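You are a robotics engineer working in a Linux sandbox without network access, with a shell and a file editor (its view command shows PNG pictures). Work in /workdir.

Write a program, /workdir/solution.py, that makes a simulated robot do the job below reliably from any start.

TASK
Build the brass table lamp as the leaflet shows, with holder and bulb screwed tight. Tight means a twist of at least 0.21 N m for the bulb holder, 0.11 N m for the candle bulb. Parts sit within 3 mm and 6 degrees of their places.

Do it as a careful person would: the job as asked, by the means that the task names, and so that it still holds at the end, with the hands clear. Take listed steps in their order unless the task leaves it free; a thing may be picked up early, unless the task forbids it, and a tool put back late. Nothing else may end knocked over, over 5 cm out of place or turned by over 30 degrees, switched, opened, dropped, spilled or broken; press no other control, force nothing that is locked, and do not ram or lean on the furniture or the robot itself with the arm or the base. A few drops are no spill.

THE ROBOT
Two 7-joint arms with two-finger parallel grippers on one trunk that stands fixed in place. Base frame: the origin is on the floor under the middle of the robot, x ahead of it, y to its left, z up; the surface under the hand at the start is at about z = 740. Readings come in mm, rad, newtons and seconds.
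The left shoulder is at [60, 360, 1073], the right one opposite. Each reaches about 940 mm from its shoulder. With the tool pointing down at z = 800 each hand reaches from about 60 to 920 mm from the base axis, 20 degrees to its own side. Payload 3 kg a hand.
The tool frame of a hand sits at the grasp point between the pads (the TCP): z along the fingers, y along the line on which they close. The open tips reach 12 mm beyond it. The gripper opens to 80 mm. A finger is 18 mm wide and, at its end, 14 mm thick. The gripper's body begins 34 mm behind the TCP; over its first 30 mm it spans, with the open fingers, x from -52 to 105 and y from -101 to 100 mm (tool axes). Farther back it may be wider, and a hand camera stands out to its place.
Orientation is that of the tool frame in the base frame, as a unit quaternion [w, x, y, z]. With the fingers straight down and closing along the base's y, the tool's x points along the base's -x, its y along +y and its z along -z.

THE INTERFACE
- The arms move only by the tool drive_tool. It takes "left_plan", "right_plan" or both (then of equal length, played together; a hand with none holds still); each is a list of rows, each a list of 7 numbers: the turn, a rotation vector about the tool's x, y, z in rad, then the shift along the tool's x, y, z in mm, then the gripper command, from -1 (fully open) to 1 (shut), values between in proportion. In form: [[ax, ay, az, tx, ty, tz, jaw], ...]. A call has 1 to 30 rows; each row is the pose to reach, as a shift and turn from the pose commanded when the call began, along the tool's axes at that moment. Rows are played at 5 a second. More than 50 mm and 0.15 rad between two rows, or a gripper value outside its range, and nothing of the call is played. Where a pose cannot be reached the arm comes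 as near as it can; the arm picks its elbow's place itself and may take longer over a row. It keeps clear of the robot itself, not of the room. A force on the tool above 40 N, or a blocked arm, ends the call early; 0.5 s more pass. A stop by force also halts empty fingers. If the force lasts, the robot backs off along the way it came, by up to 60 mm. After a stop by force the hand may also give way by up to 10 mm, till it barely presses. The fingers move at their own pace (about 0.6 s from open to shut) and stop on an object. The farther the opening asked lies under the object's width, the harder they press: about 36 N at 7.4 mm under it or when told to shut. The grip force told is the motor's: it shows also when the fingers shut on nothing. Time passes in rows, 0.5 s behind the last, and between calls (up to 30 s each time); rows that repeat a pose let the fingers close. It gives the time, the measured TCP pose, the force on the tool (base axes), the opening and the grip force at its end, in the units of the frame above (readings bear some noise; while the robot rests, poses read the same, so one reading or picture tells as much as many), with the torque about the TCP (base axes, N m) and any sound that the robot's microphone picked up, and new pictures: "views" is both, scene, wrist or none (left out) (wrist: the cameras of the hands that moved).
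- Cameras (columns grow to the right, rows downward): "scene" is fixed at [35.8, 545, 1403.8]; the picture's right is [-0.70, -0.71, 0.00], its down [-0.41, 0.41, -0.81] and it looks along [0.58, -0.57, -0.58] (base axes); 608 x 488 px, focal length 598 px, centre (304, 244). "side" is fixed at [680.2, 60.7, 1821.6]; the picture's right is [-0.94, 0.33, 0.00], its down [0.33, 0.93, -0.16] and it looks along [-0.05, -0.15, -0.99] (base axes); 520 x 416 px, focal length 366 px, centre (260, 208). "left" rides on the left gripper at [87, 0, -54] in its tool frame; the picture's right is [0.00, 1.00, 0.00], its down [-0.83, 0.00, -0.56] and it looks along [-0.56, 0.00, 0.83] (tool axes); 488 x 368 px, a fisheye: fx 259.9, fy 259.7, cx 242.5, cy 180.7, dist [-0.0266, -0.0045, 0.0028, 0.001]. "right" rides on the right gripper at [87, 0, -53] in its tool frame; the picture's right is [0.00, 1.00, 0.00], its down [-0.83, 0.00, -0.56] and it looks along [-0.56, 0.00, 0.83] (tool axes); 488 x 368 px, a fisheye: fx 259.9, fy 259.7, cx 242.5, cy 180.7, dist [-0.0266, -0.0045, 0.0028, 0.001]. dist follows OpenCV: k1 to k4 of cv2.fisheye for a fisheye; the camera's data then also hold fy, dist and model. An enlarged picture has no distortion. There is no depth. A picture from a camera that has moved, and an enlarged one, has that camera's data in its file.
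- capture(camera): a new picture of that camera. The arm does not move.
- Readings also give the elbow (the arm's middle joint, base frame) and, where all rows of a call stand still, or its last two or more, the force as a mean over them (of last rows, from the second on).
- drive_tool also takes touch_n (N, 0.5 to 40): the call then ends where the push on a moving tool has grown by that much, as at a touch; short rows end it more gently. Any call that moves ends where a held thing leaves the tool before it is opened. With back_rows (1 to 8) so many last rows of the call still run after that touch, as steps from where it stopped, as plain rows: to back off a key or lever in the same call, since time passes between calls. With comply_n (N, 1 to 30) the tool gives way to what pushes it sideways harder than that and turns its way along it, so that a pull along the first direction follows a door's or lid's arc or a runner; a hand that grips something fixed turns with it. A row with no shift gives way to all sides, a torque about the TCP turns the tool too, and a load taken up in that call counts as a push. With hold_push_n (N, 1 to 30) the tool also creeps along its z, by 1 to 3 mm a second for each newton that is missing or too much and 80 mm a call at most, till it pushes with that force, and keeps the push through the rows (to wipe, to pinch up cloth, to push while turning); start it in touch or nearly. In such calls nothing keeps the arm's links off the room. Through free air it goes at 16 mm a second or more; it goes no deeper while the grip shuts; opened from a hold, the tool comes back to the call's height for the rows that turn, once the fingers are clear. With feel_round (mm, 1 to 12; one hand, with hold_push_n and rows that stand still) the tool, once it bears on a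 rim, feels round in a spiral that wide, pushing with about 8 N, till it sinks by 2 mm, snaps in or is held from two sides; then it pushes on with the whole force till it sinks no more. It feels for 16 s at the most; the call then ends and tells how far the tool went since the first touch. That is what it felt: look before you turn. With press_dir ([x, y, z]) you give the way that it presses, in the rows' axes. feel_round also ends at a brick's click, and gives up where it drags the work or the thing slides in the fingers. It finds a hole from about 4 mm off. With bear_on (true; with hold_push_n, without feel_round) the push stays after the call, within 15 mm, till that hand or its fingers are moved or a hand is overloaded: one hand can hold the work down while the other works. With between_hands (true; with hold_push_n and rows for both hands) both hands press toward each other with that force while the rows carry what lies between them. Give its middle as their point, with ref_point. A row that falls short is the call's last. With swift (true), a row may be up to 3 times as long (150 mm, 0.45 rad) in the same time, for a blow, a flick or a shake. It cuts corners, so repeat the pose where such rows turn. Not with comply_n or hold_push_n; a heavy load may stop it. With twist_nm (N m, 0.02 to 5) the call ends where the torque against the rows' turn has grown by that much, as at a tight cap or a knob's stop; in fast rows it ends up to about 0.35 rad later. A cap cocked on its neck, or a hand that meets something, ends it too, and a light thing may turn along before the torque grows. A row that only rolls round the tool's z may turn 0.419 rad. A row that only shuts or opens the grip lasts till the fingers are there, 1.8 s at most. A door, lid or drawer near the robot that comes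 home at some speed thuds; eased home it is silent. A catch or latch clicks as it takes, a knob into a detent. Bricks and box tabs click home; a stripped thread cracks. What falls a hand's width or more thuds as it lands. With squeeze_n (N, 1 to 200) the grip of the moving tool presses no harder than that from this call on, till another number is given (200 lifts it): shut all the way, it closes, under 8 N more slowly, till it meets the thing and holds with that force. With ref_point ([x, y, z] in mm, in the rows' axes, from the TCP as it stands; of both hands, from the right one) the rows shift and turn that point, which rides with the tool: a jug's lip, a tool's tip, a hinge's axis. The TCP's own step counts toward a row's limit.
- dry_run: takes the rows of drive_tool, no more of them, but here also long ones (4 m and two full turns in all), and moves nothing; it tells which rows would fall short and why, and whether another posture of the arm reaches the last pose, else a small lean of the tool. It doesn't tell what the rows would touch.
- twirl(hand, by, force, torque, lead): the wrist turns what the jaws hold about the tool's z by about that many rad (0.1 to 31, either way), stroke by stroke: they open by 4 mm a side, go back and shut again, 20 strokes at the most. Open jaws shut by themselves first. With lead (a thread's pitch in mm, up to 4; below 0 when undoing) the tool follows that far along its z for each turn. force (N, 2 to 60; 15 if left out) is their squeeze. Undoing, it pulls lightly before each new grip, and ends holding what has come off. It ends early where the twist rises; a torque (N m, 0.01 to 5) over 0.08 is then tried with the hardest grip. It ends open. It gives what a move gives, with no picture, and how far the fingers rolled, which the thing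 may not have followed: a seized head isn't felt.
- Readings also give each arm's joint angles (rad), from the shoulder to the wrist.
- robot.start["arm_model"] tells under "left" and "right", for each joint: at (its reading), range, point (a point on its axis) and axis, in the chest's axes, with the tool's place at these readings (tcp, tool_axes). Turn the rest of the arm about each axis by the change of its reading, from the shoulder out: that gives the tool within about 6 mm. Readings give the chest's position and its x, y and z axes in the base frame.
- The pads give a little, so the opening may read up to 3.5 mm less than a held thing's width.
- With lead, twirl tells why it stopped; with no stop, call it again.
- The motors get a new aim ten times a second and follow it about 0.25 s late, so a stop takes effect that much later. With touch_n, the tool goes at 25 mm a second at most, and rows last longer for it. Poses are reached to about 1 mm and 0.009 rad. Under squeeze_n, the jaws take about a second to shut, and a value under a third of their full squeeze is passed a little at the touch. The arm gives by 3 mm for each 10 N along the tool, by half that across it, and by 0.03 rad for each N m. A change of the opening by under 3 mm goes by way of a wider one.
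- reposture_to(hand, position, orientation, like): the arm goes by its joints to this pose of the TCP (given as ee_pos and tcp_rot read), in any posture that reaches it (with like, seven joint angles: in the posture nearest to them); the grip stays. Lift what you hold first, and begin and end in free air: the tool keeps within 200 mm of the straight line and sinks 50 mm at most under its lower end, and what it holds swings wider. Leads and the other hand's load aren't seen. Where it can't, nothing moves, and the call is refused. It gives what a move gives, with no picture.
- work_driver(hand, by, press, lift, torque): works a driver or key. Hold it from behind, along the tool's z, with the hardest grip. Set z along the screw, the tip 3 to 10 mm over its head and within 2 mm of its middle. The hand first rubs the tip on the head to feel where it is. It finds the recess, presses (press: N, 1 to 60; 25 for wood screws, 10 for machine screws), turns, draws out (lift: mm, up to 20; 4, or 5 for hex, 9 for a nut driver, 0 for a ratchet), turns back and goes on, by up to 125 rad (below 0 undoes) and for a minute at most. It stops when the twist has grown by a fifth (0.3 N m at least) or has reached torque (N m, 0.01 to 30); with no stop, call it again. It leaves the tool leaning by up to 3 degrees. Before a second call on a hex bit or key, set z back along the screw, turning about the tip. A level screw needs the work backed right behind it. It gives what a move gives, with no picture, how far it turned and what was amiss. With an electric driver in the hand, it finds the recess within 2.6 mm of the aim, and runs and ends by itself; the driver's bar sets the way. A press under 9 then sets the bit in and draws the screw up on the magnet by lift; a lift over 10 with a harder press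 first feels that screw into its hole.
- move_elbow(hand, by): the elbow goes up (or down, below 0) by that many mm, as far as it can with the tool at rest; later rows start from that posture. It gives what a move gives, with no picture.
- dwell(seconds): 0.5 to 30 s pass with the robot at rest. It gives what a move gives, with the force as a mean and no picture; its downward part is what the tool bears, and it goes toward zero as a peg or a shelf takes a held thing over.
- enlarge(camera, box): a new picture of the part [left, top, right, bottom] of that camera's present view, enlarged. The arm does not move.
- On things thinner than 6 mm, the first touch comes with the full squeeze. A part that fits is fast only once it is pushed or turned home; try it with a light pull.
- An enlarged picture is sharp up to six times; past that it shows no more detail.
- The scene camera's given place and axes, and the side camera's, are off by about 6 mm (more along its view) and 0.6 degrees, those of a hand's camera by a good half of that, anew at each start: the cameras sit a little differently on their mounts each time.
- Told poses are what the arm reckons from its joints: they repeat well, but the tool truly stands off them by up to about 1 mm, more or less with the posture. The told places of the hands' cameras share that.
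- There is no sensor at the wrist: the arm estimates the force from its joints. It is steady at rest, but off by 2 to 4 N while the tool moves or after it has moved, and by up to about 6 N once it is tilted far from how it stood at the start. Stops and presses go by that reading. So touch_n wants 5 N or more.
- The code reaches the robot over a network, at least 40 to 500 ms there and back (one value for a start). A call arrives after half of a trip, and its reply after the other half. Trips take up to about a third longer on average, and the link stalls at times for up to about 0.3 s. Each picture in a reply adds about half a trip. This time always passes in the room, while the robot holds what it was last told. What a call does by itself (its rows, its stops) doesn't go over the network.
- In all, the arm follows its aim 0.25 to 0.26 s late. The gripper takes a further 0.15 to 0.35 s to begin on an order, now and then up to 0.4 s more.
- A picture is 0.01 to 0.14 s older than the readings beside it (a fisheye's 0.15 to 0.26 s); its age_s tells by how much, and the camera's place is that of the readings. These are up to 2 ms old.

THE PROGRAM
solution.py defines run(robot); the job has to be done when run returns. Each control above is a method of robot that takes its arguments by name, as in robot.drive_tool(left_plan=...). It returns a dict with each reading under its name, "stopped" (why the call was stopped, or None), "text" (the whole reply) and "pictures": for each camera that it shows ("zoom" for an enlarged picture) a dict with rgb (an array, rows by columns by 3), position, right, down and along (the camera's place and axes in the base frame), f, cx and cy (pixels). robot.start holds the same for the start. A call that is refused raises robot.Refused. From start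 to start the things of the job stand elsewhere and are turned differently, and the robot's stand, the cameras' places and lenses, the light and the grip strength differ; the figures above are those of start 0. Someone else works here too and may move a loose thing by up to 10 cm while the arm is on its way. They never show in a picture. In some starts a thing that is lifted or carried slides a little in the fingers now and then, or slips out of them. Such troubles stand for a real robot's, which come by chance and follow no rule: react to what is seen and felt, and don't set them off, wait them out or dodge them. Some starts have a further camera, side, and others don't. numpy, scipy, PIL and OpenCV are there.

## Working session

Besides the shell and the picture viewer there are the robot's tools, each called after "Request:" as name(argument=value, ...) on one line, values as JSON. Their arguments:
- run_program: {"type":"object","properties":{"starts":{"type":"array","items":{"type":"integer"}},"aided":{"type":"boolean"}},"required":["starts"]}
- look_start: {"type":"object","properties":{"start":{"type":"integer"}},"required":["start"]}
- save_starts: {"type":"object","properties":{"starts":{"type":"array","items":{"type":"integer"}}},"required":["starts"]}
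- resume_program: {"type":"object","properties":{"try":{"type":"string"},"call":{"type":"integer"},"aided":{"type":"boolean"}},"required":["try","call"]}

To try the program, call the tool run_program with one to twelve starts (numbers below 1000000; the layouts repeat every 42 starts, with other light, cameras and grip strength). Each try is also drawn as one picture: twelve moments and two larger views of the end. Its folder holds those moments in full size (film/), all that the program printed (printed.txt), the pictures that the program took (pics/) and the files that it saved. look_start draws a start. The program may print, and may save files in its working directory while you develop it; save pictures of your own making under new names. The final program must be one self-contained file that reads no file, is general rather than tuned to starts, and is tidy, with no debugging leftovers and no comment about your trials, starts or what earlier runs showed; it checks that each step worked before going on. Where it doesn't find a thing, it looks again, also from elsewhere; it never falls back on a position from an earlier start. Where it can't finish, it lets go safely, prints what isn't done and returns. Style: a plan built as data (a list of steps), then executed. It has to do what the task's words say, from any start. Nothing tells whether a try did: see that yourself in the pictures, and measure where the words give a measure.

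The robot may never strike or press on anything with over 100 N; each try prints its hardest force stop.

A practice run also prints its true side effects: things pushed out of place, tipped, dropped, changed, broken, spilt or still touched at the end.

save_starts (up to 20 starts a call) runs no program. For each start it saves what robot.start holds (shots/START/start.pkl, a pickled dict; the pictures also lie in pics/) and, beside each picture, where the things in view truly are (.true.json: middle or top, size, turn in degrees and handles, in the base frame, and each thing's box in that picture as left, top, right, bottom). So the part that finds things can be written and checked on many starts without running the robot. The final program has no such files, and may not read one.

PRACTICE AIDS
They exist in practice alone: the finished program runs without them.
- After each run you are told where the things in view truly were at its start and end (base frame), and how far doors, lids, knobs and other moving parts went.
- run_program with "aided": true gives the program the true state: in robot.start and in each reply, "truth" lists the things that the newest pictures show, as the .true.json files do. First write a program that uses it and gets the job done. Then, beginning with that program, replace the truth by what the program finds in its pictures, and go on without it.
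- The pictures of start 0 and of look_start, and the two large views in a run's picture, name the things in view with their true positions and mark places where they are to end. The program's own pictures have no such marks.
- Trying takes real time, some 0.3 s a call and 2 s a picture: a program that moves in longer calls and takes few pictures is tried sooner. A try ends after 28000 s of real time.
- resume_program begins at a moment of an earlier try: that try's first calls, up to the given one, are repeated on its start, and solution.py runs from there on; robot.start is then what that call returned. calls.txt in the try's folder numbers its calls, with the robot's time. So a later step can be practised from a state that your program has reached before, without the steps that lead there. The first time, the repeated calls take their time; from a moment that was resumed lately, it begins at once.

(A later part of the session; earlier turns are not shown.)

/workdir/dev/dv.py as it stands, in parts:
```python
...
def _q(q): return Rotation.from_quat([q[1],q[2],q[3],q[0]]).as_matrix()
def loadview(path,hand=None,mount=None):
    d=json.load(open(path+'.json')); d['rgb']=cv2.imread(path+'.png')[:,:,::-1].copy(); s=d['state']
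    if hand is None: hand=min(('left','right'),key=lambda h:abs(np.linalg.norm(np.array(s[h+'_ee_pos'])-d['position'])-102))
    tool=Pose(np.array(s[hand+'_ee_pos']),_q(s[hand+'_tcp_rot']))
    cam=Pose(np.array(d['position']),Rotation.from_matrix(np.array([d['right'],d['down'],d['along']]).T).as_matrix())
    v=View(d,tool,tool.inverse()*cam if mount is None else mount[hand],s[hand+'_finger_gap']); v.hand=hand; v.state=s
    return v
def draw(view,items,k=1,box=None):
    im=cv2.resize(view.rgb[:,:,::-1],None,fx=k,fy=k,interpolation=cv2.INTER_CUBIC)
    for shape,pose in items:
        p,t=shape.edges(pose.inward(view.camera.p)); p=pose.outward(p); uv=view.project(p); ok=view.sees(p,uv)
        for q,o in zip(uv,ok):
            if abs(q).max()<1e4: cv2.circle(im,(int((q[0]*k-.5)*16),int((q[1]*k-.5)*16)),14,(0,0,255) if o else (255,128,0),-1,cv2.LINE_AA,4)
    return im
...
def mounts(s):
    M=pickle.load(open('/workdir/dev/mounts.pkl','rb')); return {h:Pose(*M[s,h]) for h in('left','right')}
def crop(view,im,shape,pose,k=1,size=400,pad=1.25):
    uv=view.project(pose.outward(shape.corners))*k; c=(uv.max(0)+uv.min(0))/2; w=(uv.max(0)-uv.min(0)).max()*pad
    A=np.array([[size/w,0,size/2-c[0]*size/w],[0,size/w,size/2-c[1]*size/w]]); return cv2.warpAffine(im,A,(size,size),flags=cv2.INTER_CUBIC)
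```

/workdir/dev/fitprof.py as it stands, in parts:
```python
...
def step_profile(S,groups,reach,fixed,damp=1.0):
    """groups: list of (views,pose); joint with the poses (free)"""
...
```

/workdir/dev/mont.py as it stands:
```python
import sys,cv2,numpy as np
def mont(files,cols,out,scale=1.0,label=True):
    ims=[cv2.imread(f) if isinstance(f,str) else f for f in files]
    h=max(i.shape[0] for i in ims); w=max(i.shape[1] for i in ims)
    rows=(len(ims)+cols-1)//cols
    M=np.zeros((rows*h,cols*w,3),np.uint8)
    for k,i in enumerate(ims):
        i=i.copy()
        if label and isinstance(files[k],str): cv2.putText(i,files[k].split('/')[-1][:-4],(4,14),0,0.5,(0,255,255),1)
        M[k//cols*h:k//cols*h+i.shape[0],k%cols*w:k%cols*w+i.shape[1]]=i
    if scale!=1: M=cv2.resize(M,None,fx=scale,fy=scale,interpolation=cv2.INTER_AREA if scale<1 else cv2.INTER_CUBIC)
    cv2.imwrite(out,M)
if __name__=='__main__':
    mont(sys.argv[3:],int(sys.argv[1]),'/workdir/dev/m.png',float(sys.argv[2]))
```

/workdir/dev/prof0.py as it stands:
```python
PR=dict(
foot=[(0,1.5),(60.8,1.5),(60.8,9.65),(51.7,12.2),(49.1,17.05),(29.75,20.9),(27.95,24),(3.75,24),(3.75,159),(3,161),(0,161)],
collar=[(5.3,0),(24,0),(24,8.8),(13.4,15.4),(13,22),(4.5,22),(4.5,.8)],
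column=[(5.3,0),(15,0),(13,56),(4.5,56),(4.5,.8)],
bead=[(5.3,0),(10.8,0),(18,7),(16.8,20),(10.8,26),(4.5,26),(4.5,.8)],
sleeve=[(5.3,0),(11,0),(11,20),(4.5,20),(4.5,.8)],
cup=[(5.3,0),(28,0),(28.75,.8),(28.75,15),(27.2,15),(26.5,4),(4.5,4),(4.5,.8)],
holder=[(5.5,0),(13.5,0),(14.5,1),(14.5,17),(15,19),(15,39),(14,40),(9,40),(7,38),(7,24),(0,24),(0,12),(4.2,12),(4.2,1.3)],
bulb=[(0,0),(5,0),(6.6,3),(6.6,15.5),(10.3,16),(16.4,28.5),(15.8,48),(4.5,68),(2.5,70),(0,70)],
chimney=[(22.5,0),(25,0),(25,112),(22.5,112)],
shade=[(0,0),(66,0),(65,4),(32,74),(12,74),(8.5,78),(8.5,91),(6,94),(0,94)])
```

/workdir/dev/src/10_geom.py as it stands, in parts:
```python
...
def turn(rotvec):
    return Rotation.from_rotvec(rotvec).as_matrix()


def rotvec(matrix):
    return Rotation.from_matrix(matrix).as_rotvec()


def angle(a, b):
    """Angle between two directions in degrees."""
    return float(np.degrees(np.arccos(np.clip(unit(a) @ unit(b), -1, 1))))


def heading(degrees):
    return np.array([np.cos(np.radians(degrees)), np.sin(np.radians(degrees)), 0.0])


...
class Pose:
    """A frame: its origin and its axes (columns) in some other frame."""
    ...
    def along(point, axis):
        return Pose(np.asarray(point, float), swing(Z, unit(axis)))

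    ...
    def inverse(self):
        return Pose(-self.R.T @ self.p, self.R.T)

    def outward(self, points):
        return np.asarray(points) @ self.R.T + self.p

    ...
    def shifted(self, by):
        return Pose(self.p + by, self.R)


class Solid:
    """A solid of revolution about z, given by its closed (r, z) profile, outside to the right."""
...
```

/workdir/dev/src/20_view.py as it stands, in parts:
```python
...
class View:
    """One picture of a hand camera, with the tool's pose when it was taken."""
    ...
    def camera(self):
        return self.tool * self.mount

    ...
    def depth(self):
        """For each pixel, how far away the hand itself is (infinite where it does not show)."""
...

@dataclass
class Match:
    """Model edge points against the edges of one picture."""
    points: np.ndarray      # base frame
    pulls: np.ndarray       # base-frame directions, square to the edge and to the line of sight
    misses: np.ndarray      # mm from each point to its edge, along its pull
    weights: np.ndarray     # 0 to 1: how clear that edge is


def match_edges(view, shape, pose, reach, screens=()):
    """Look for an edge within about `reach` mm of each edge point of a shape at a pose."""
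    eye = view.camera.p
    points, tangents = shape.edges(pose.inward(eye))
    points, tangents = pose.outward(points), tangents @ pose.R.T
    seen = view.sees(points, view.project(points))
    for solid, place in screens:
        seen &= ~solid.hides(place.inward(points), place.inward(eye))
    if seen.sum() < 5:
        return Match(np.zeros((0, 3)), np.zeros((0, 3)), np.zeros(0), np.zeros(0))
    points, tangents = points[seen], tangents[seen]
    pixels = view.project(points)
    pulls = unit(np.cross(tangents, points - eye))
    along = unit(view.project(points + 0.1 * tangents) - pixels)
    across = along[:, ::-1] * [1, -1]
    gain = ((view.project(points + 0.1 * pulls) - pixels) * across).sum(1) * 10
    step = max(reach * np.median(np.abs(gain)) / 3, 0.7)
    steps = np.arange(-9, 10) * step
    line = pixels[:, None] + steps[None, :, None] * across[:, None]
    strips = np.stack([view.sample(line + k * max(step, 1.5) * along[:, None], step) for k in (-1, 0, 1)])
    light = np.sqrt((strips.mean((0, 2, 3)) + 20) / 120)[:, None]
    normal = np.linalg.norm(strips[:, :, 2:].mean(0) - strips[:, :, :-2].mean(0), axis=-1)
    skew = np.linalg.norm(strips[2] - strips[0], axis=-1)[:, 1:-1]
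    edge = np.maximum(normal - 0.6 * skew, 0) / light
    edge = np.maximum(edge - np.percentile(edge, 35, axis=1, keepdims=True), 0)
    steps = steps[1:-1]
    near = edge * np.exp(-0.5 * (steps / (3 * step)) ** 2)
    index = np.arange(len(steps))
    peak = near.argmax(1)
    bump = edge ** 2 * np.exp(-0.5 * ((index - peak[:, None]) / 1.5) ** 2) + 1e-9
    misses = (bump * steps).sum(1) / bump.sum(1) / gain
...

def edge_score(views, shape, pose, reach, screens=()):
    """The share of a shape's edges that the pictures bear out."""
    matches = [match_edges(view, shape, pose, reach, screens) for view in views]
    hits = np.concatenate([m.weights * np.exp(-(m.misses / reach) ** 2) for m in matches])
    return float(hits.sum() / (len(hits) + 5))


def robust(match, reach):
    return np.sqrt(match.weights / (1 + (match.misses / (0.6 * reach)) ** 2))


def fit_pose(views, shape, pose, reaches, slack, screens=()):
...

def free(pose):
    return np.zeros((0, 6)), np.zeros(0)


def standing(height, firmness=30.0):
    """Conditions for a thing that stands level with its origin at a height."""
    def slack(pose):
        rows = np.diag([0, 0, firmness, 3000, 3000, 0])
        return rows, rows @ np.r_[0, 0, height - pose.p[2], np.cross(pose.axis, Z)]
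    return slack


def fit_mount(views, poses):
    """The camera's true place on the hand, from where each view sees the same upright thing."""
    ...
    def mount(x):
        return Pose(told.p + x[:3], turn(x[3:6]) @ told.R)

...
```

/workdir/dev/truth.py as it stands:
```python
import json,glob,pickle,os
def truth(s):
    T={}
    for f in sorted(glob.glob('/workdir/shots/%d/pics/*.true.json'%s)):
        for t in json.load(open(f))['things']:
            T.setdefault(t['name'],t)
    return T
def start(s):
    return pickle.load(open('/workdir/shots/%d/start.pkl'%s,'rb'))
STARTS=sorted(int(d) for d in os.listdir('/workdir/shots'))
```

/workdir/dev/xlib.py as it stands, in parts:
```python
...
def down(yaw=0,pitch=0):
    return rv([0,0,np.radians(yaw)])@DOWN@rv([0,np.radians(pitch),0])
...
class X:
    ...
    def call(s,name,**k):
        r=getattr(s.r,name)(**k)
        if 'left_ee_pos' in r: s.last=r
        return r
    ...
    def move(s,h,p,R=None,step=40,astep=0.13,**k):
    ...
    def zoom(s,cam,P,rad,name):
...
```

View /workdir/dev/m.png

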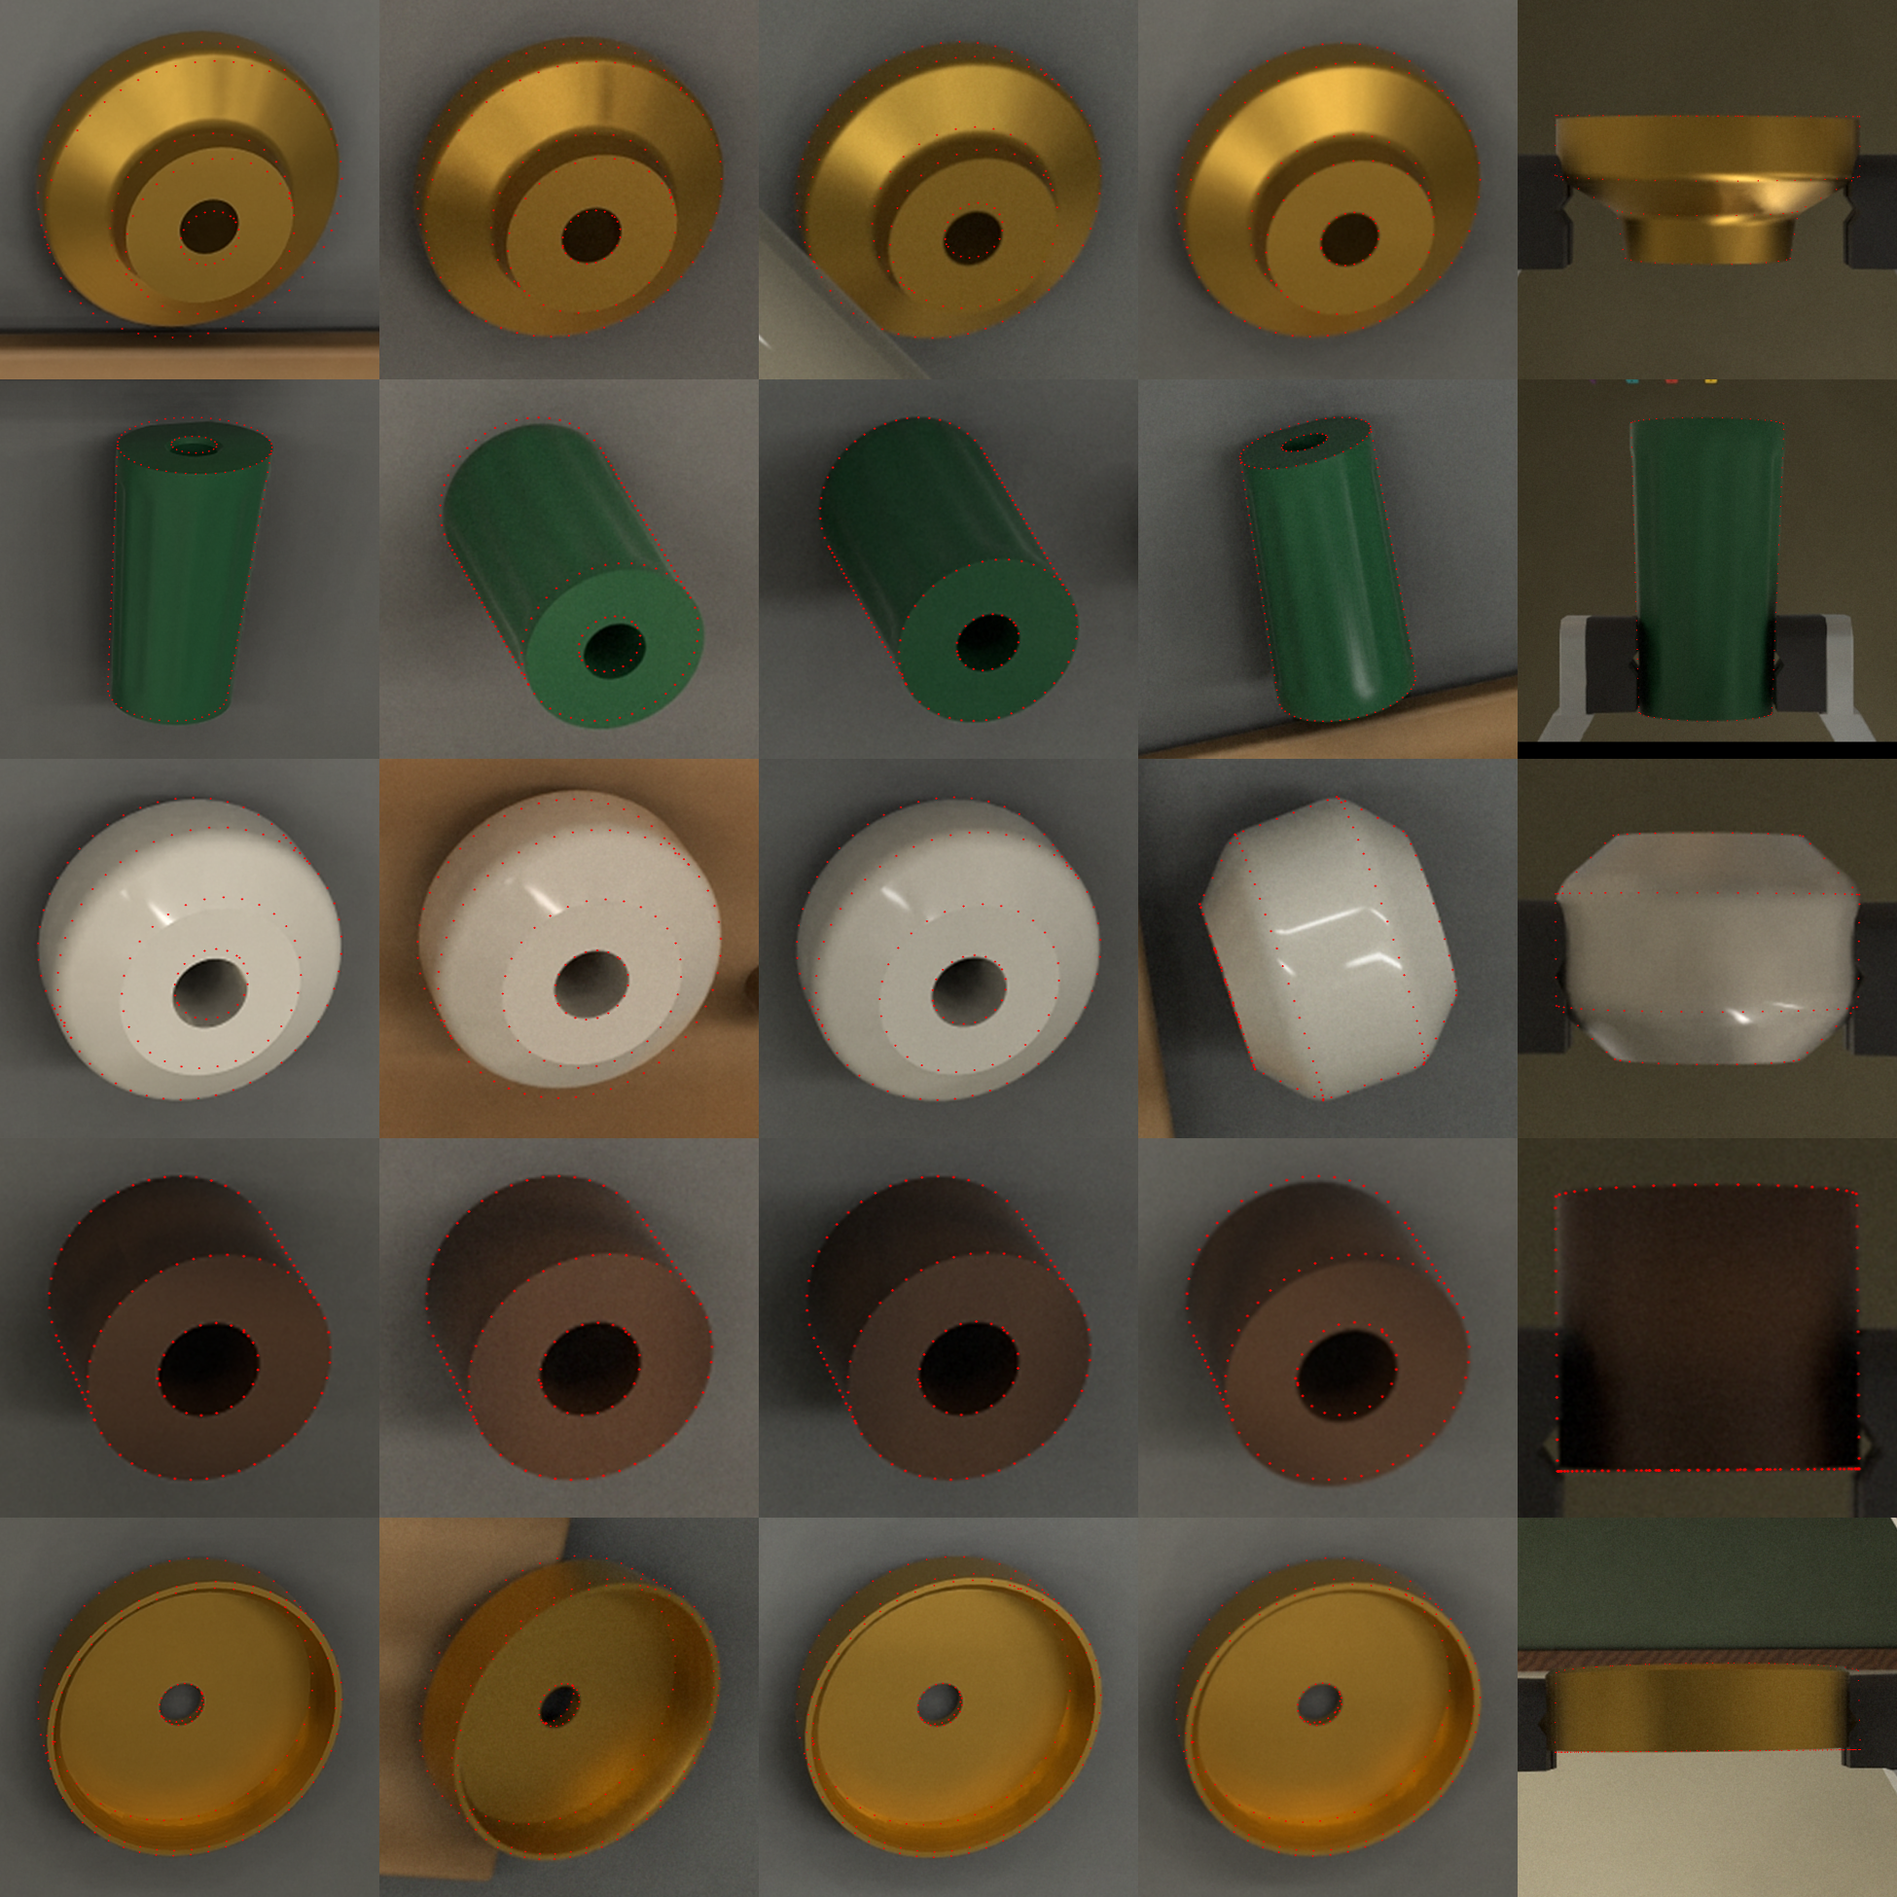

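```bash
cd /workdir/dev; python3 - <<'EOF'
from dv import *
for s in (2,13):
  for n in ('collar','bead'):
    for i in (0,1):
        v=loadview('../runs/013_start%d/p_%s_%d'%(s,n,i)); print(v.hand,v.mount.p,np.degrees(rotvec(v.mount.R)))
EOF
grep -n "enlarge" -A3 ../runs/013_start2/calls.txt | head -12; python3 - <<'EOF'
s=open('/workdir/dev/src/20_view.py').read()
a=s.index('def edge_score'); b=s.index('def free(')
s=s[:a]+'''@dataclass
class Fit:
    pose: Pose
    score: float            # the share of the shape's edges that the pictures bear out


def fit_pose(views, shape, pose, reaches, slack, screens=()):
    """Move a shape onto its edges in the pictures, in steps that reach less and less far.

    `slack` is a function of the pose. It gives rows and values of further linear conditions on
    the step (shift of the middle in mm, turn about it in rad). Since the arm's readings are a
    little off, each view may see the shape shifted somewhat.
    """
    shifts = np.zeros((len(views), 3))
    size = 6 + shifts.size
    damping = np.r_[[0.05] * 3, [0.05 * shape.radius] * 3, [1.5] * shifts.size]
    for reach in reaches:
        middle = pose.outward(shape.middle)
        rows, values = slack(pose)
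        rows = [np.diag(damping), np.pad(rows, ((0, 0), (0, shifts.size)))]
        values = [-damping * np.r_[np.zeros(6), shifts.ravel()], values]
        hits = []
        for i, view in enumerate(views):
            match = match_edges(view, shape, pose.shifted(shifts[i]), reach, screens)
            block = np.zeros((len(match.points), size))
            block[:, :3] = block[:, 6 + 3 * i:9 + 3 * i] = match.pulls
            block[:, 3:6] = np.cross(match.points - middle, match.pulls)
            weight = np.sqrt(match.weights / (1 + (match.misses / (0.6 * reach)) ** 2))
            rows.append(block * weight[:, None])
            values.append(match.misses * weight)
            hits.extend(match.weights * np.exp(-(match.misses / reach) ** 2))
        step = np.linalg.lstsq(np.vstack(rows), np.concatenate(values), rcond=None)[0]
        R = turn(step[3:6]) @ pose.R
        pose = Pose(middle + step[:3] - R @ shape.middle, R)
        shifts += step[6:].reshape(-1, 3)
    return Fit(pose, sum(hits) / (len(hits) + 5))


'''+s[b:]
open('/workdir/dev/src/20_view.py','w').write(s)
s=open('/workdir/dev/dv.py').read()
s+='''
def robust(match, reach):
    return np.sqrt(match.weights / (1 + (match.misses / (0.6 * reach)) ** 2))
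'''
open('/workdir/dev/dv.py','w').write(s)
EOF
cat > t7.py <<'EOF'
from fitprof import *
from prof0 import PR
PR['shade']=[(0,0),(66,0),(64.5,4),(31.5,74),(12,74),(12,76),(8.2,76),(8.2,92),(6.5,94),(0,94)]
if os.path.exists('prof1.py'): exec(open('prof1.py').read())
DZ=dict([('collar',4),('column',6),('bead',6),('sleeve',1),('cup',1),('holder',6),('bulb',28),('chimney',8),('shade',6)])
ims=[]
for n in sys.argv[1:]:
    S=Solid(PR[n]); G=[]; W=[]
    for s in (2,13,18,20):
        t={k.split()[-1]:v for k,v in truth(s).items()}[n]; M=mounts(s)
        vs=[loadview('../runs/013_start%d/p_%s_%d'%(s,n,i),mount=M) for i in range(2)]
        c=np.array(t['centre']); best=None
        for a in (range(0,360,20) if t['tilt']>2 else [0]):
            ax=turn(heading(a)*np.radians(t['tilt']))@Z; f=fit_pose(vs,S,Pose.along(c-ax*S.height/2,ax),[3,3,2,2,1.5,1,.7,.5,.4,.3],free)
            if best is None or f.score>best.score: best=f
        W.append((vs,best.pose,c))
        for v in vs: G.append([[v],fit_pose([v],S,best.pose,[1.5,1,.7,.5,.4,.3],free).pose])
    v=loadview('../runs/007_start1/%s_side'%n); h='left' if v.hand=='right' else 'right'
    p=np.array(v.state[h+'_ee_pos'])+[0,0,DZ[n]-S.height]
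    G.append([[v,v],fit_pose([v],S,Pose.along(p,Z),[3,2,1.5,1,.7,.5,.4,.3,.3],free).pose])
    P=S.profile; fixed=np.zeros(P.shape,bool); fixed[:,0]=P[:,0]==0; fixed[:,1]=(P[:,1]==0)|(P[:,1]==S.height)
    for reach in (.7,.5,.5,.4,.3,.3,.25,.25,.25,.25):
        S,rms=step_profile(S,[g[:2] for g in G],reach,fixed,2.)
        for g in G: g[1]=fit_pose(g[0],S,g[1],[reach]*2,free).pose
    print(n,round(rms,3),S.profile.round(2).tolist())
    for k,(vs,p,c) in enumerate(W):
        f=fit_pose(vs,S,p,[2,1.5,1,.7,.5,.4,.3,.3],free); p=f.pose
        print('   ',p.outward(S.middle)-c,round(angle(p.axis,Z),1),'low',round(p.p[2]-S.depth(p.axis),1),round(f.score,2),'single dz',[round(float(G[2*k+i][1].outward(S.middle)[2]-c[2]),1) for i in(0,1)])
    for vs,p in G[::2]: ims.append(crop(vs[0],draw(vs[0],[(S,p)],2),S,p,2,380))
mont(ims,5,'m.png')
EOF
time python3 t7.py collar column bead sleeve cup; time python3 t7.py holder bulb chimney shade
```

```text
left [ 86.49   0.25 -53.65] [-26.69 -26.73  87.03]
left [ 86.7   -0.03 -53.7 ] [-26.71 -26.75  87.05]
left [ 86.68  -0.23 -54.15] [-26.64 -26.77  87.07]
left [ 86.83  -0.19 -53.31] [-26.92 -26.75  87.04]
left [ 86.9    0.16 -53.7 ] [-26.77 -26.72  87.11]
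left [ 86.51  -0.21 -53.43] [-26.88 -26.68  87.09]
left [ 86.98  -0.02 -53.82] [-26.71 -26.86  87.14]
left [ 86.5    0.73 -53.1 ] [-26.6  -26.68  87.1 ]
2:2 1.7 s enlarge
3:3 1.9 s enlarge
4-4 4.7 s drive_tool
5:5 4.9 s enlarge
6:6 5.0 s enlarge
7-7 7.5 s drive_tool
8:8 7.6 s enlarge
9:9 7.8 s enlarge
10-10 10.6 s drive_tool
11:11 10.8 s enlarge
12:12 10.9 s enlarge
13-13 14.5 s drive_tool
collar 0.062 [[5.29, -0.0], [23.94, 0.0], [23.47, 9.57], [13.94, 14.73], [13.05, 22.0], [4.51, 22.0], [4.39, 0.8]]
    [-0.1   0.37  0.4 ] 0.5 low 740.2 0.64 single dz [-1.7, -0.4]
    [ 1.51  1.53 -3.28] 0.2 low 736.6 0.63 single dz [-1.4, -2.0]
    [ 0.14  0.33 -1.15] 0.3 low 738.7 0.6 single dz [-1.2, -1.4]
    [-0.47  0.69 -0.07] 0.6 low 739.7 0.62 single dz [-0.9, -1.2]
column 0.059 [[5.53, -0.0], [14.81, 0.0], [12.89, 56.0], [4.49, 56.0], [4.39, 0.95]]
    [ 0.15 -0.88 -0.23] 92.1 low 738.9 0.68 single dz [0.2, -0.5]
    [0.51 0.07 1.21] 0.2 low 741.2 0.78 single dz [1.6, 0.6]
    [ 0.16  1.01 -1.8 ] 0.3 low 738.1 0.66 single dz [-0.3, -0.9]
    [-0.2   0.49 -1.12] 92.0 low 738.0 0.67 single dz [-1.0, -0.7]
bead 0.049 [[5.3, 0.0], [11.07, 0.0], [17.89, 6.89], [17.91, 18.96], [11.0, 26.0], [4.53, 26.0], [4.45, 0.8]]
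    [-0.09  0.04 -1.16] 0.1 low 738.8 0.72 single dz [-1.2, -1.8]
    [ 0.18  0.7  -0.73] 0.1 low 749.2 0.69 single dz [-1.6, -0.7]
    [ 0.59 -0.2  -1.48] 0.1 low 738.5 0.74 single dz [-1.5, -2.3]
    [ 0.22 -0.53 -0.95] 88.0 low 738.0 0.57 single dz [0.0, -0.9]
sleeve 0.037 [[5.3, 0.0], [10.77, -0.0], [10.85, 20.0], [4.46, 20.0], [4.3, 0.8]]
    [-0.64  0.18 -0.64] 0.4 low 739.3 0.69 single dz [3.0, 3.0]
    [ 0.54  1.32 -1.01] 0.4 low 738.9 0.66 single dz [2.7, 2.5]
    [-0.07  0.19 -0.2 ] 0.3 low 739.7 0.7 single dz [2.2, 2.7]
    [ 0.73  1.8  -0.5 ] 0.3 low 739.4 0.66 single dz [2.6, 1.5]
cup 0.053 [[5.17, -0.0], [27.88, -0.0], [28.39, 0.1], [28.74, 15.0], [27.48, 15.0], [26.12, 3.43], [4.46, 4.14], [4.64, 0.98]]
    [0.14 0.39 1.62] 0.3 low 741.0 0.75 single dz [2.1, 2.4]
    [0.04 1.19 1.72] 17.7 low 742.1 0.59 single dz [2.2, 1.1]
    [ 0.49  0.37 -0.21] 0.6 low 739.0 0.65 single dz [1.8, 1.3]
    [-0.15  1.37  0.94] 0.5 low 740.2 0.62 single dz [2.2, 1.7]
holder 0.064 [[5.35, 0.0], [13.81, 0.0], [13.99, 0.0], [14.8, 16.8], [15.19, 19.03], [14.94, 38.1], [14.07, 40.0], [8.57, 40.0], [7.35, 38.78], [6.73, 23.9], [-0.0, 24.0], [0.0, 12.0], [4.2, 12.0], [4.34, 1.04]]
    [ 0.43 -0.32 -0.7 ] 89.9 low 739.1 0.69 single dz [-1.0, -1.5]
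    [ 0.56  0.63 -2.72] 1.5 low 736.9 0.51 single dz [-1.1, -0.2]
    [ 0.77  0.65 -1.59] 1.0 low 748.2 0.52 single dz [-0.7, -0.9]
    [ 0.21  1.13 -1.52] 1.0 low 748.2 0.59 single dz [-0.5, -1.2]
bulb 0.064 [[0.0, 0.0], [4.56, -0.0], [6.77, 3.8], [6.91, 15.62], [10.55, 15.95], [16.45, 29.17], [16.38, 46.14], [5.07, 68.15], [3.88, 70.0], [-0.0, 70.0]]
    [ 0.82 -0.08 -1.1 ] 0.1 low 738.9 0.69 single dz [-1.6, -0.9]
    [ 1.99  0.31 -4.  ] 0.8 low 735.9 0.57 single dz [-1.3, -1.4]
    [ 0.12  0.29 -0.95] 0.2 low 739.0 0.65 single dz [-0.2, -0.3]
    [ 0.74  0.97 -1.11] 0.1 low 738.9 0.65 single dz [-0.1, -0.5]
chimney 0.056 [[23.44, -0.0], [25.11, 0.0], [25.07, 112.0], [22.02, 112.0]]
    [-0.07  0.66 -1.33] 0.1 low 738.6 0.78 single dz [-1.5, -1.6]
    [ 1.84  0.23 -1.03] 0.3 low 738.8 0.73 single dz [-1.2, -0.9]
    [ 0.32  1.36 -1.3 ] 89.9 low 738.4 0.37 single dz [-1.7, -2.1]
    [ 0.6  -0.75 -1.62] 0.1 low 738.3 0.68 single dz [-1.6, -2.0]
shade 0.079 [[0.0, -0.0], [65.9, 0.0], [64.51, 3.76], [31.92, 72.75], [12.03, 72.66], [12.07, 72.82], [7.89, 76.99], [8.15, 92.24], [6.72, 94.0], [-0.0, 94.0]]
    [ 0.03 -0.3   0.03] 8.1 low 740.2 0.61 single dz [0.3, -0.7]
    [ 0.58  0.25 -0.97] 0.4 low 748.6 0.51 single dz [-0.6, -1.0]
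    [-0.28  0.54 -0.53] 4.5 low 739.4 0.52 single dz [-0.6, -0.3]
    [ 1.03  0.64 -1.32] 7.9 low 739.0 0.53 single dz [-1.1, -1.3]
real	0m8.103s
user	0m11.414s
sys	0m0.084s

real	0m9.661s
user	0m12.618s
sys	0m0.108s
```

View /workdir/dev/m.png

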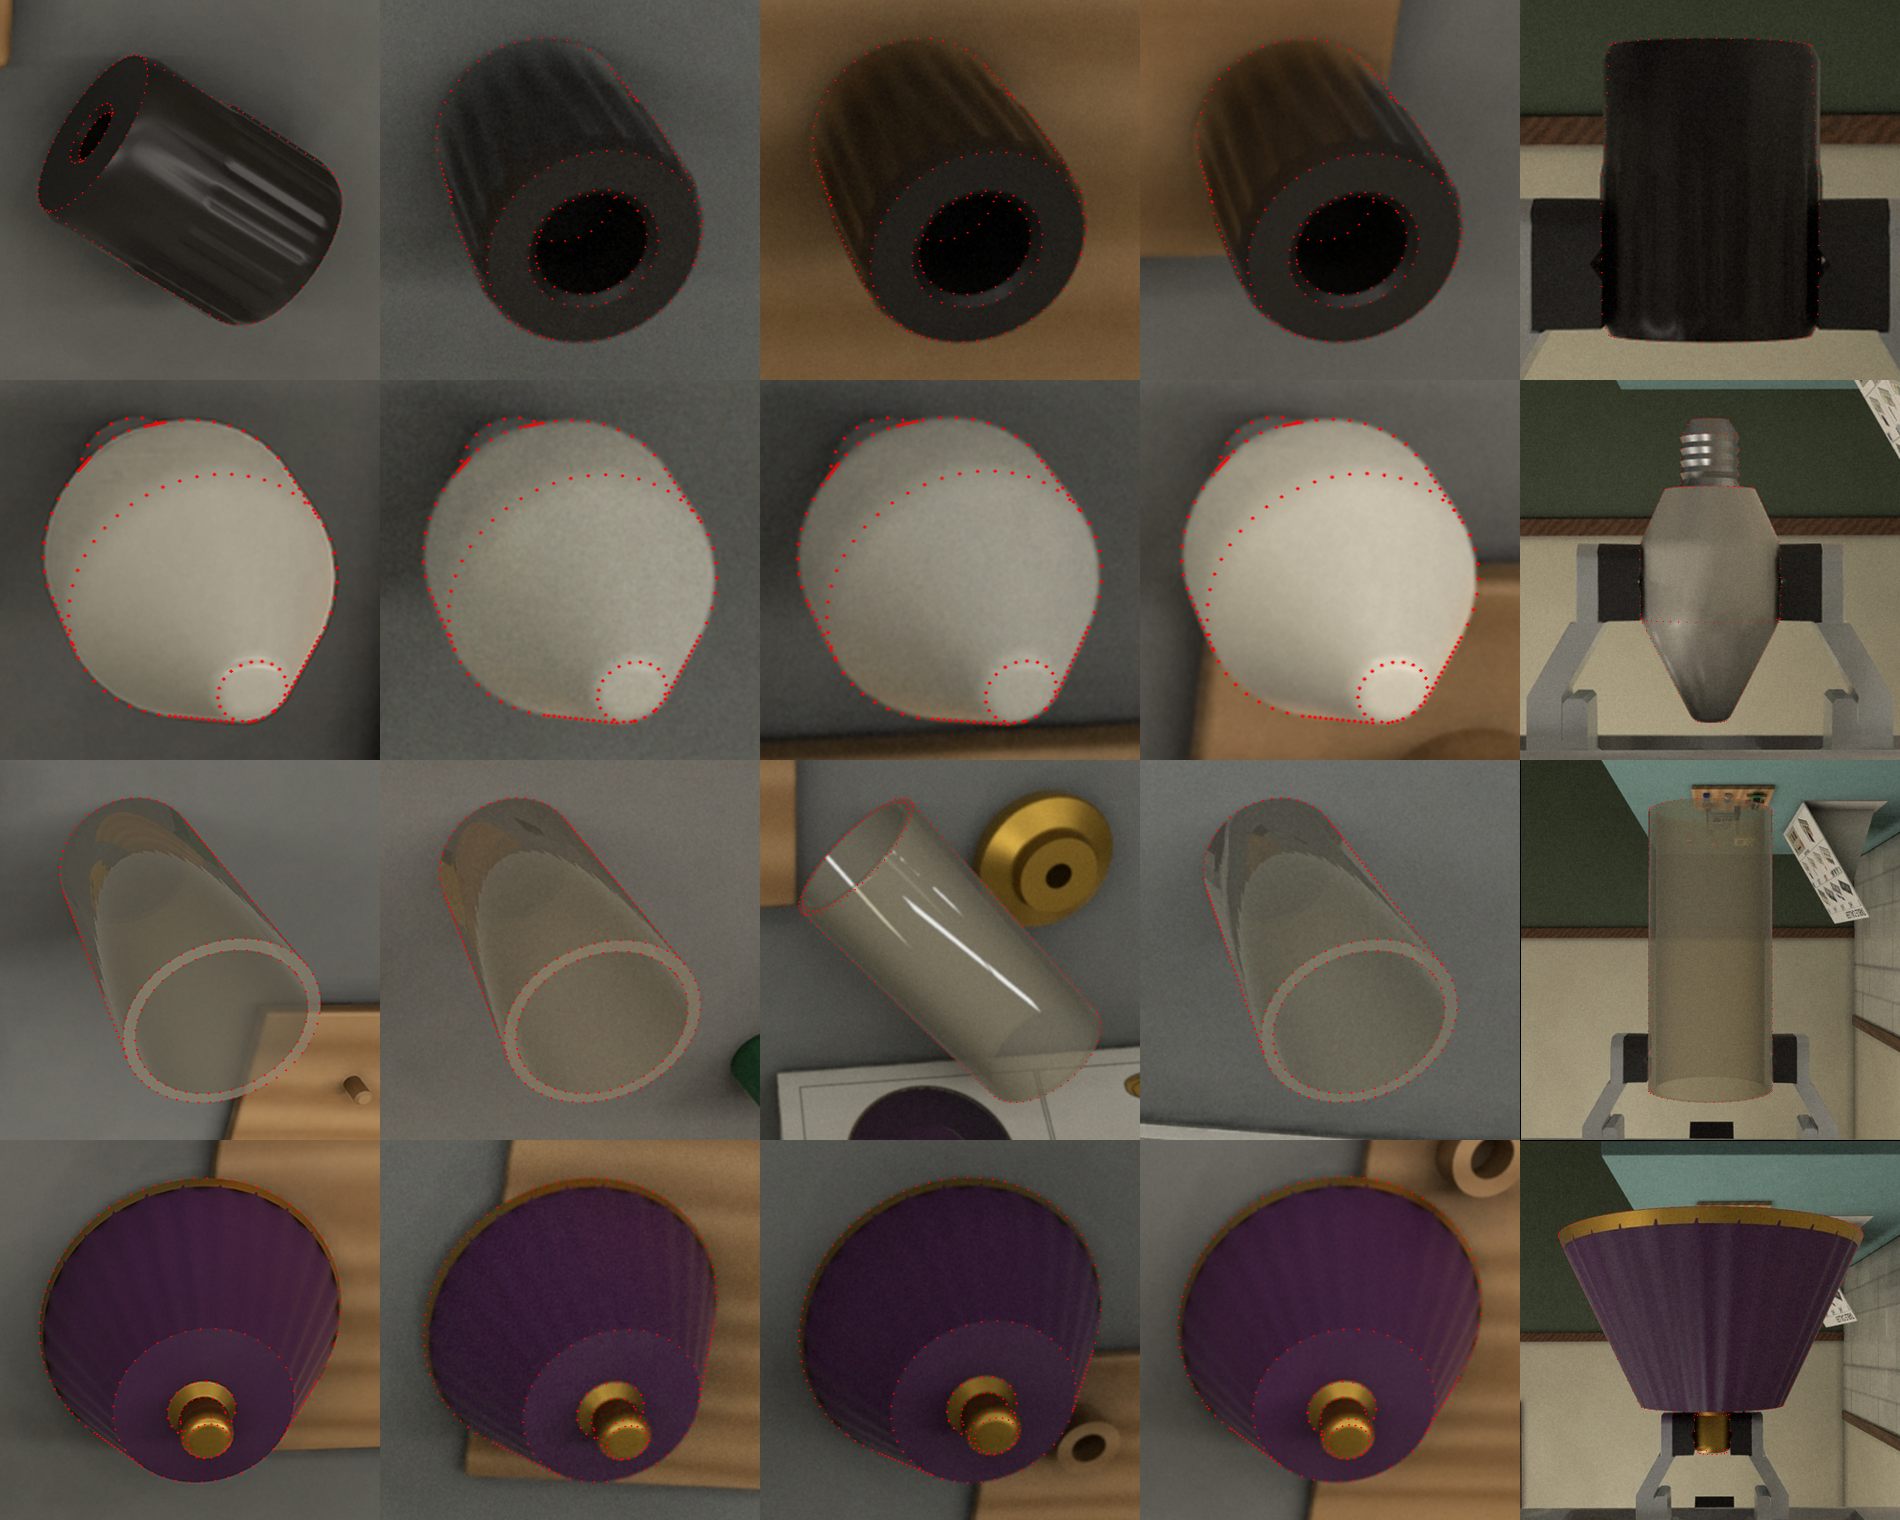

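```bash
cd /workdir/dev; python3 - <<'EOF'
s=open('dv.py').read()
s=s.replace("""    v=View(d,tool,tool.inverse()*cam if mount is None else mount[hand],s[hand+'_finger_gap'])""","""    told=told_mount(int(path.split('_start')[1].split('/')[0]),hand); tool=cam*told.inverse()
    v=View(d,tool,told if mount is None else mount[hand],s[hand+'_finger_gap'])""")
s=s.replace("def loadview","""import functools
@functools.cache
def told_mount(st,h):
    S=start(st); d=S['pictures'][h]
    return Pose(np.array(S[h+'_ee_pos']),_q(S[h+'_tcp_rot'])).inverse()*Pose(np.array(d['position']),Rotation.from_matrix(np.array([d['right'],d['down'],d['along']]).T).as_matrix())
def loadview""")
open('dv.py','w').write(s)
EOF
cat > prof1.py <<'EOF'
PR=dict(
foot=[(0,1.5),(61,1.5),(61,9.65),(51.85,12.2),(49.25,17.05),(29.85,20.9),(28.05,24),(3.75,24),(3.75,159),(3,161),(0,161)],
collar=[(5.3,0),(24,0),(23.5,9.5),(13.9,14.8),(13,22),(4.5,22),(4.5,.8)],
column=[(5.3,0),(14.85,0),(12.9,56),(4.5,56),(4.5,.8)],
bead=[(5.3,0),(11,0),(17.9,7),(17.9,19),(11,26),(4.5,26),(4.5,.8)],
sleeve=[(5.3,0),(10.95,0),(10.95,20),(4.5,20),(4.5,.8)],
cup=[(5.3,0),(28.6,0),(28.9,15),(27.6,15),(26.3,3.5),(4.5,4),(4.5,.8)],
holder=[(5.3,0),(14,0),(15.1,19),(15,38),(14.1,40),(8.6,40),(7.3,38.7),(7,24),(0,24),(0,12),(4.3,12),(4.3,1)],
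bulb=[(0,0),(4.6,0),(6.8,3.8),(6.8,15.8),(10.5,16),(16.4,29),(16.4,46.2),(5,68.2),(3.8,70),(0,70)],
chimney=[(22,0),(25,0),(25,112),(22,112)],
shade=[(0,0),(65.9,0),(64.5,3.8),(31.9,72.7),(12,72.7),(8,77),(8.1,92.3),(6.7,94),(0,94)])
EOF
cat > t6.py <<'EOF'
from fitprof import *
from prof1 import PR
import pickle
S=Solid(PR['foot']); M={}; K=float(sys.argv[1])
def lv(*a,**k):
    v=loadview(*a,**k); v.focal=v.focal*K; return v
for s in (2,13,18,20):
    for h in('left','right'):
        vs=[lv('../runs/013_start%d/c%d_%s'%(s,i,h),h) for i in range(6)]
        c=truth(s)['lamp foot']['centre']; told=vs[0].mount; p0=Pose.along([c[0]+3,c[1]-2,740],Z)
        ps=[fit_pose([v],S,fit_pose([v],S,p0,[8,6,4,3,2,1.5,1,1],standing(740,.1)).pose,[1,.7,.5,.4,.3,.3],free).pose for v in vs]
        m=fit_mount(vs,ps); M[s,h]=(m.p,m.R)
        w=np.array([(v.tool*m*v.camera.inverse()*p).p for v,p in zip(vs,ps)])-[c[0],c[1],740]
        print(s,h,m.p-told.p,np.degrees(rotvec(m.R@told.R.T)),w.mean(0),w.std(0),w[:,2])
pickle.dump(M,open('mounts.pkl','wb'))
for n in list(PR)[1:]:
    S=Solid(PR[n]); E=[];D=[];A=[]
    for s in (2,13,18,20):
        t={k.split()[-1]:v for k,v in truth(s).items()}[n]; M=mounts(s)
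        vs=[lv('../runs/013_start%d/p_%s_%d'%(s,n,i),mount=M) for i in range(2)]
        c=np.array(t['centre']); best=None
        for a in (range(0,360,20) if t['tilt']>2 else [0]):
            ax=turn(heading(a)*np.radians(t['tilt']))@Z; f=fit_pose(vs,S,Pose.along(c-ax*S.height/2,ax),[3,3,2,2,1.5,1,.7,.5,.4,.3],free)
            if best is None or f.score>best.score: best=f
        E.append(best.pose.outward(S.middle)-c); A.append(angle(best.pose.axis,Z)-t['tilt'])
        D+=[fit_pose([v],S,best.pose,[1.5,1,.7,.5,.4,.3],free).pose.outward(S.middle)[2]-c[2] for v in vs]
    print(n,'mean',np.mean(E,0),'sd',np.std(E,0),'tilt',np.array(A),'single dz',np.array(D))
EOF
python3 t6.py 1.0; python3 t6.py 0.996
```

```text
2 left [-0.84  0.79 -0.55] [-0.25  0.09 -0.01] [-1.5  -0.48 -0.01] [0.45 0.37 0.75] [ 0.21 -0.69 -0.1   1.37  0.17 -0.99]
2 right [ 3.94  2.09 -6.35] [-0.05 -0.23  0.02] [-0.86  0.5  -0.03] [0.37 0.73 0.61] [ 0.69 -0.96 -0.54  0.69  0.18 -0.26]
13 left [ 2.32 -3.45 -2.47] [-0.07  0.04 -0.14] [-0.39 -0.77  0.12] [0.57 0.52 0.63] [ 0.12  0.36 -0.26  1.33 -0.14 -0.69]
13 right [ 1.31  2.39 -2.97] [ 0.04 -0.1   0.11] [-1.    0.43 -0.05] [0.6  1.04 0.44] [-0.71 -0.42  0.31  0.44 -0.29  0.35]
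18 left [-3.64 -1.47 -1.87] [-0.19 -0.24 -0.02] [-0.51 -0.78 -0.06] [0.3  0.67 0.52] [-0.39  0.1  -0.03  0.83  0.03 -0.9 ]
18 right [-2.38 -3.3   4.33] [-0.29  0.14 -0.03] [-0.76 -1.21 -0.06] [0.53 0.82 0.5 ] [ 0.17 -0.05 -0.6   0.41  0.54 -0.83]
20 left [-0.66  4.07 -0.09] [ 0.03 -0.17 -0.1 ] [ 0.2  -0.65  0.02] [0.31 0.69 0.59] [-0.04  0.15 -0.62  1.24 -0.27 -0.31]
20 right [ 6.42  0.11 -6.61] [-0.06 -0.1  -0.26] [ 0.23 -0.49 -0.1 ] [0.42 1.15 0.86] [ 0.5   0.18  0.1   1.05 -1.02 -1.43]
collar mean [-0.31  0.37 -0.2 ] sd [0.67 0.98 1.78] tilt [0.66 0.35 0.19 0.24] single dz [-0.78  0.39 -0.54 -1.48 -1.29 -0.38  0.35 -0.45]
column mean [-0.05  0.24 -0.54] sd [0.57 0.81 0.88] tilt [-0.08  0.13  0.43  0.06] single dz [-0.15 -0.39  1.32  1.4   0.44 -1.21 -0.23  0.33]
bead mean [ 0.29 -0.11 -1.19] sd [0.99 0.54 0.2 ] tilt [0.19 0.31 0.07 0.24] single dz [ 0.15 -0.88 -0.54 -0.47 -1.04 -0.98  0.92  0.62]
sleeve mean [ 0.64  0.62 -1.52] sd [0.75 0.51 1.64] tilt [0.19 0.34 0.07 0.12] single dz [ 1.05  1.5  -0.11  0.37  0.29  0.95  0.35 -1.23]
cup mean [ 0.25  1.12 -0.23] sd [0.96 0.68 1.04] tilt [ 0.43 -0.19  1.28  0.52] single dz [ 1.22  1.73  0.39 -0.25  0.7   0.41  1.65  0.34]
holder mean [ 0.01  0.99 -1.64] sd [0.54 0.35 0.7 ] tilt [-0.06  1.38  1.11  0.95] single dz [-0.69 -0.98 -0.09  0.46  0.2  -0.4  -0.49 -1.39]
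bulb mean [ 0.15 -0.15 -1.03] sd [0.55 0.47 1.26] tilt [0.27 1.11 0.48 0.07] single dz [-0.92 -0.46 -0.64 -0.39  0.8   0.33  0.88  0.64]
chimney mean [ 0.23 -0.11 -0.43] sd [0.94 0.5  0.62] tilt [0.08 0.34 0.2  0.25] single dz [-0.2  -0.39 -0.14  1.04 -0.5  -0.49 -1.05 -0.08]
shade mean [0.   0.23 0.03] sd [0.53 0.49 0.56] tilt [ 0.06  0.5  -0.51 -0.01] single dz [ 1.17  0.06 -0.26 -0.14  0.64  0.68 -0.1   0.14]
2 left [-1.24  0.77  0.44] [-0.25  0.05 -0.01] [-1.49 -0.47  0.03] [0.44 0.38 0.7 ] [ 0.04 -0.52  0.03  1.42  0.03 -0.82]
2 right [ 3.43  2.06 -5.32] [-0.06 -0.26  0.02] [-0.85  0.5  -0.02] [0.38 0.74 0.51] [ 0.5  -0.84 -0.38  0.68  0.   -0.1 ]
13 left [ 1.93 -3.41 -1.42] [-0.07 -0.02 -0.14] [-0.37 -0.78  0.14] [0.56 0.5  0.61] [-0.06  0.55 -0.22  1.32 -0.3  -0.44]
13 right [ 0.91  2.4  -1.93] [ 0.04 -0.14  0.11] [-1.    0.43 -0.06] [0.61 1.03 0.5 ] [-0.85 -0.32  0.34  0.43 -0.42  0.48]
18 left [-4.37 -1.45 -0.71] [-0.19 -0.23 -0.02] [-0.49 -0.79  0.79] [0.24 0.65 2.51] [-0.78  6.3  -0.16  0.64 -0.36 -0.91]
18 right [-2.67 -3.28  5.36] [-0.29  0.07 -0.03] [-0.75 -1.2  -0.05] [0.5  0.81 0.4 ] [ 0.1   0.05 -0.55  0.39  0.35 -0.63]
20 left [-1.03  4.06  0.92] [ 0.03 -0.22 -0.1 ] [ 0.21 -0.66  0.02] [0.31 0.67 0.59] [-0.21  0.28 -0.58  1.2  -0.42 -0.12]
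20 right [ 5.91  0.08 -5.6 ] [-0.07 -0.13 -0.26] [ 0.25 -0.48 -0.1 ] [0.42 1.15 0.83] [ 0.37  0.23  0.18  1.02 -1.19 -1.22]
collar mean [-0.33  0.37 -0.15] sd [0.67 0.99 1.79] tilt [0.65 0.36 0.13 0.24] single dz [-0.76  0.48 -0.55 -1.48 -1.17 -0.3   0.43 -0.55]
column mean [-0.03  0.26 -0.62] sd [0.56 0.82 0.94] tilt [-0.1   0.12  0.5   0.1 ] single dz [-0.09 -0.36  1.25  1.31  0.16 -1.59 -0.24  0.29]
bead mean [ 0.28 -0.09 -1.22] sd [0.99 0.53 0.31] tilt [0.19 0.29 0.02 0.23] single dz [ 0.2  -0.78 -0.59 -0.5  -1.25 -1.18  0.87  0.6 ]
sleeve mean [ 0.62  0.63 -1.52] sd [0.73 0.5  1.58] tilt [0.15 0.34 0.13 0.09] single dz [ 1.    1.47 -0.15  0.41  0.07  0.67  0.39 -1.22]
cup mean [ 0.25  1.12 -0.27] sd [0.97 0.67 1.11] tilt [ 0.4  -0.22  1.19  0.51] single dz [ 1.19  1.6   0.26 -0.21  0.49  0.15  1.62  0.42]
holder mean [ 0.01  1.   -1.66] sd [0.52 0.34 0.7 ] tilt [-0.1   1.26  1.14  0.99] single dz [-0.64 -1.05 -0.33  0.17  0.28 -0.42 -0.63 -1.25]
bulb mean [ 0.17 -0.15 -1.09] sd [0.56 0.47 1.25] tilt [0.26 1.09 0.44 0.08] single dz [-1.   -0.56 -0.76 -0.45  0.69  0.27  0.8   0.57]
chimney mean [ 0.27 -0.09 -0.58] sd [0.92 0.48 0.61] tilt [0.1  0.32 0.31 0.21] single dz [-0.37 -0.55 -0.33  0.86 -0.58 -0.58 -1.23 -0.29]
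shade mean [ 0.03  0.24 -0.06] sd [0.54 0.5  0.55] tilt [ 0.09  0.46 -0.49  0.  ] single dz [ 1.06 -0.02 -0.36 -0.27  0.57  0.65 -0.17 -0.07]
```

```bash
cd /workdir/dev; cat > x6.py <<'EOF'
def run(robot):
    x=X(robot); T={t['name']:t for t in robot.start['truth']}; h='left'
    F=np.array(T['lamp foot']['centre']); F[2]=770
    x.move('right',[400,-420,1100],down(0)); x.move(h,[F[0],F[1],960],down(0))
    log=[]; rng=np.random.default_rng(0); cmd=np.zeros(3)
    for i in range(10):
        d=rng.uniform(-3,3,3)*(i%2)+(rng.uniform(-20,20,3) if i in(4,8) else 0); cmd+=d
        r=x.call('drive_tool',left_plan=[[0,0,0,*map(float,d),-1]]*(1 if i<5 else 3),views='none'); a=r
        z=x.zoom(h,F+[0,0,20],85,'m%d_a'%i)
        b=x.call('dwell',seconds=1.0)
        x.zoom(h,F+[0,0,20],85,'m%d_b'%i)
        log.append(cmd.tolist())
        if i==0: print(z.keys())
    json.dump(log,open('cmd.json','w'))
EOF
cat xlib.py x6.py > ../solution.py
```

```text
(no output)
```

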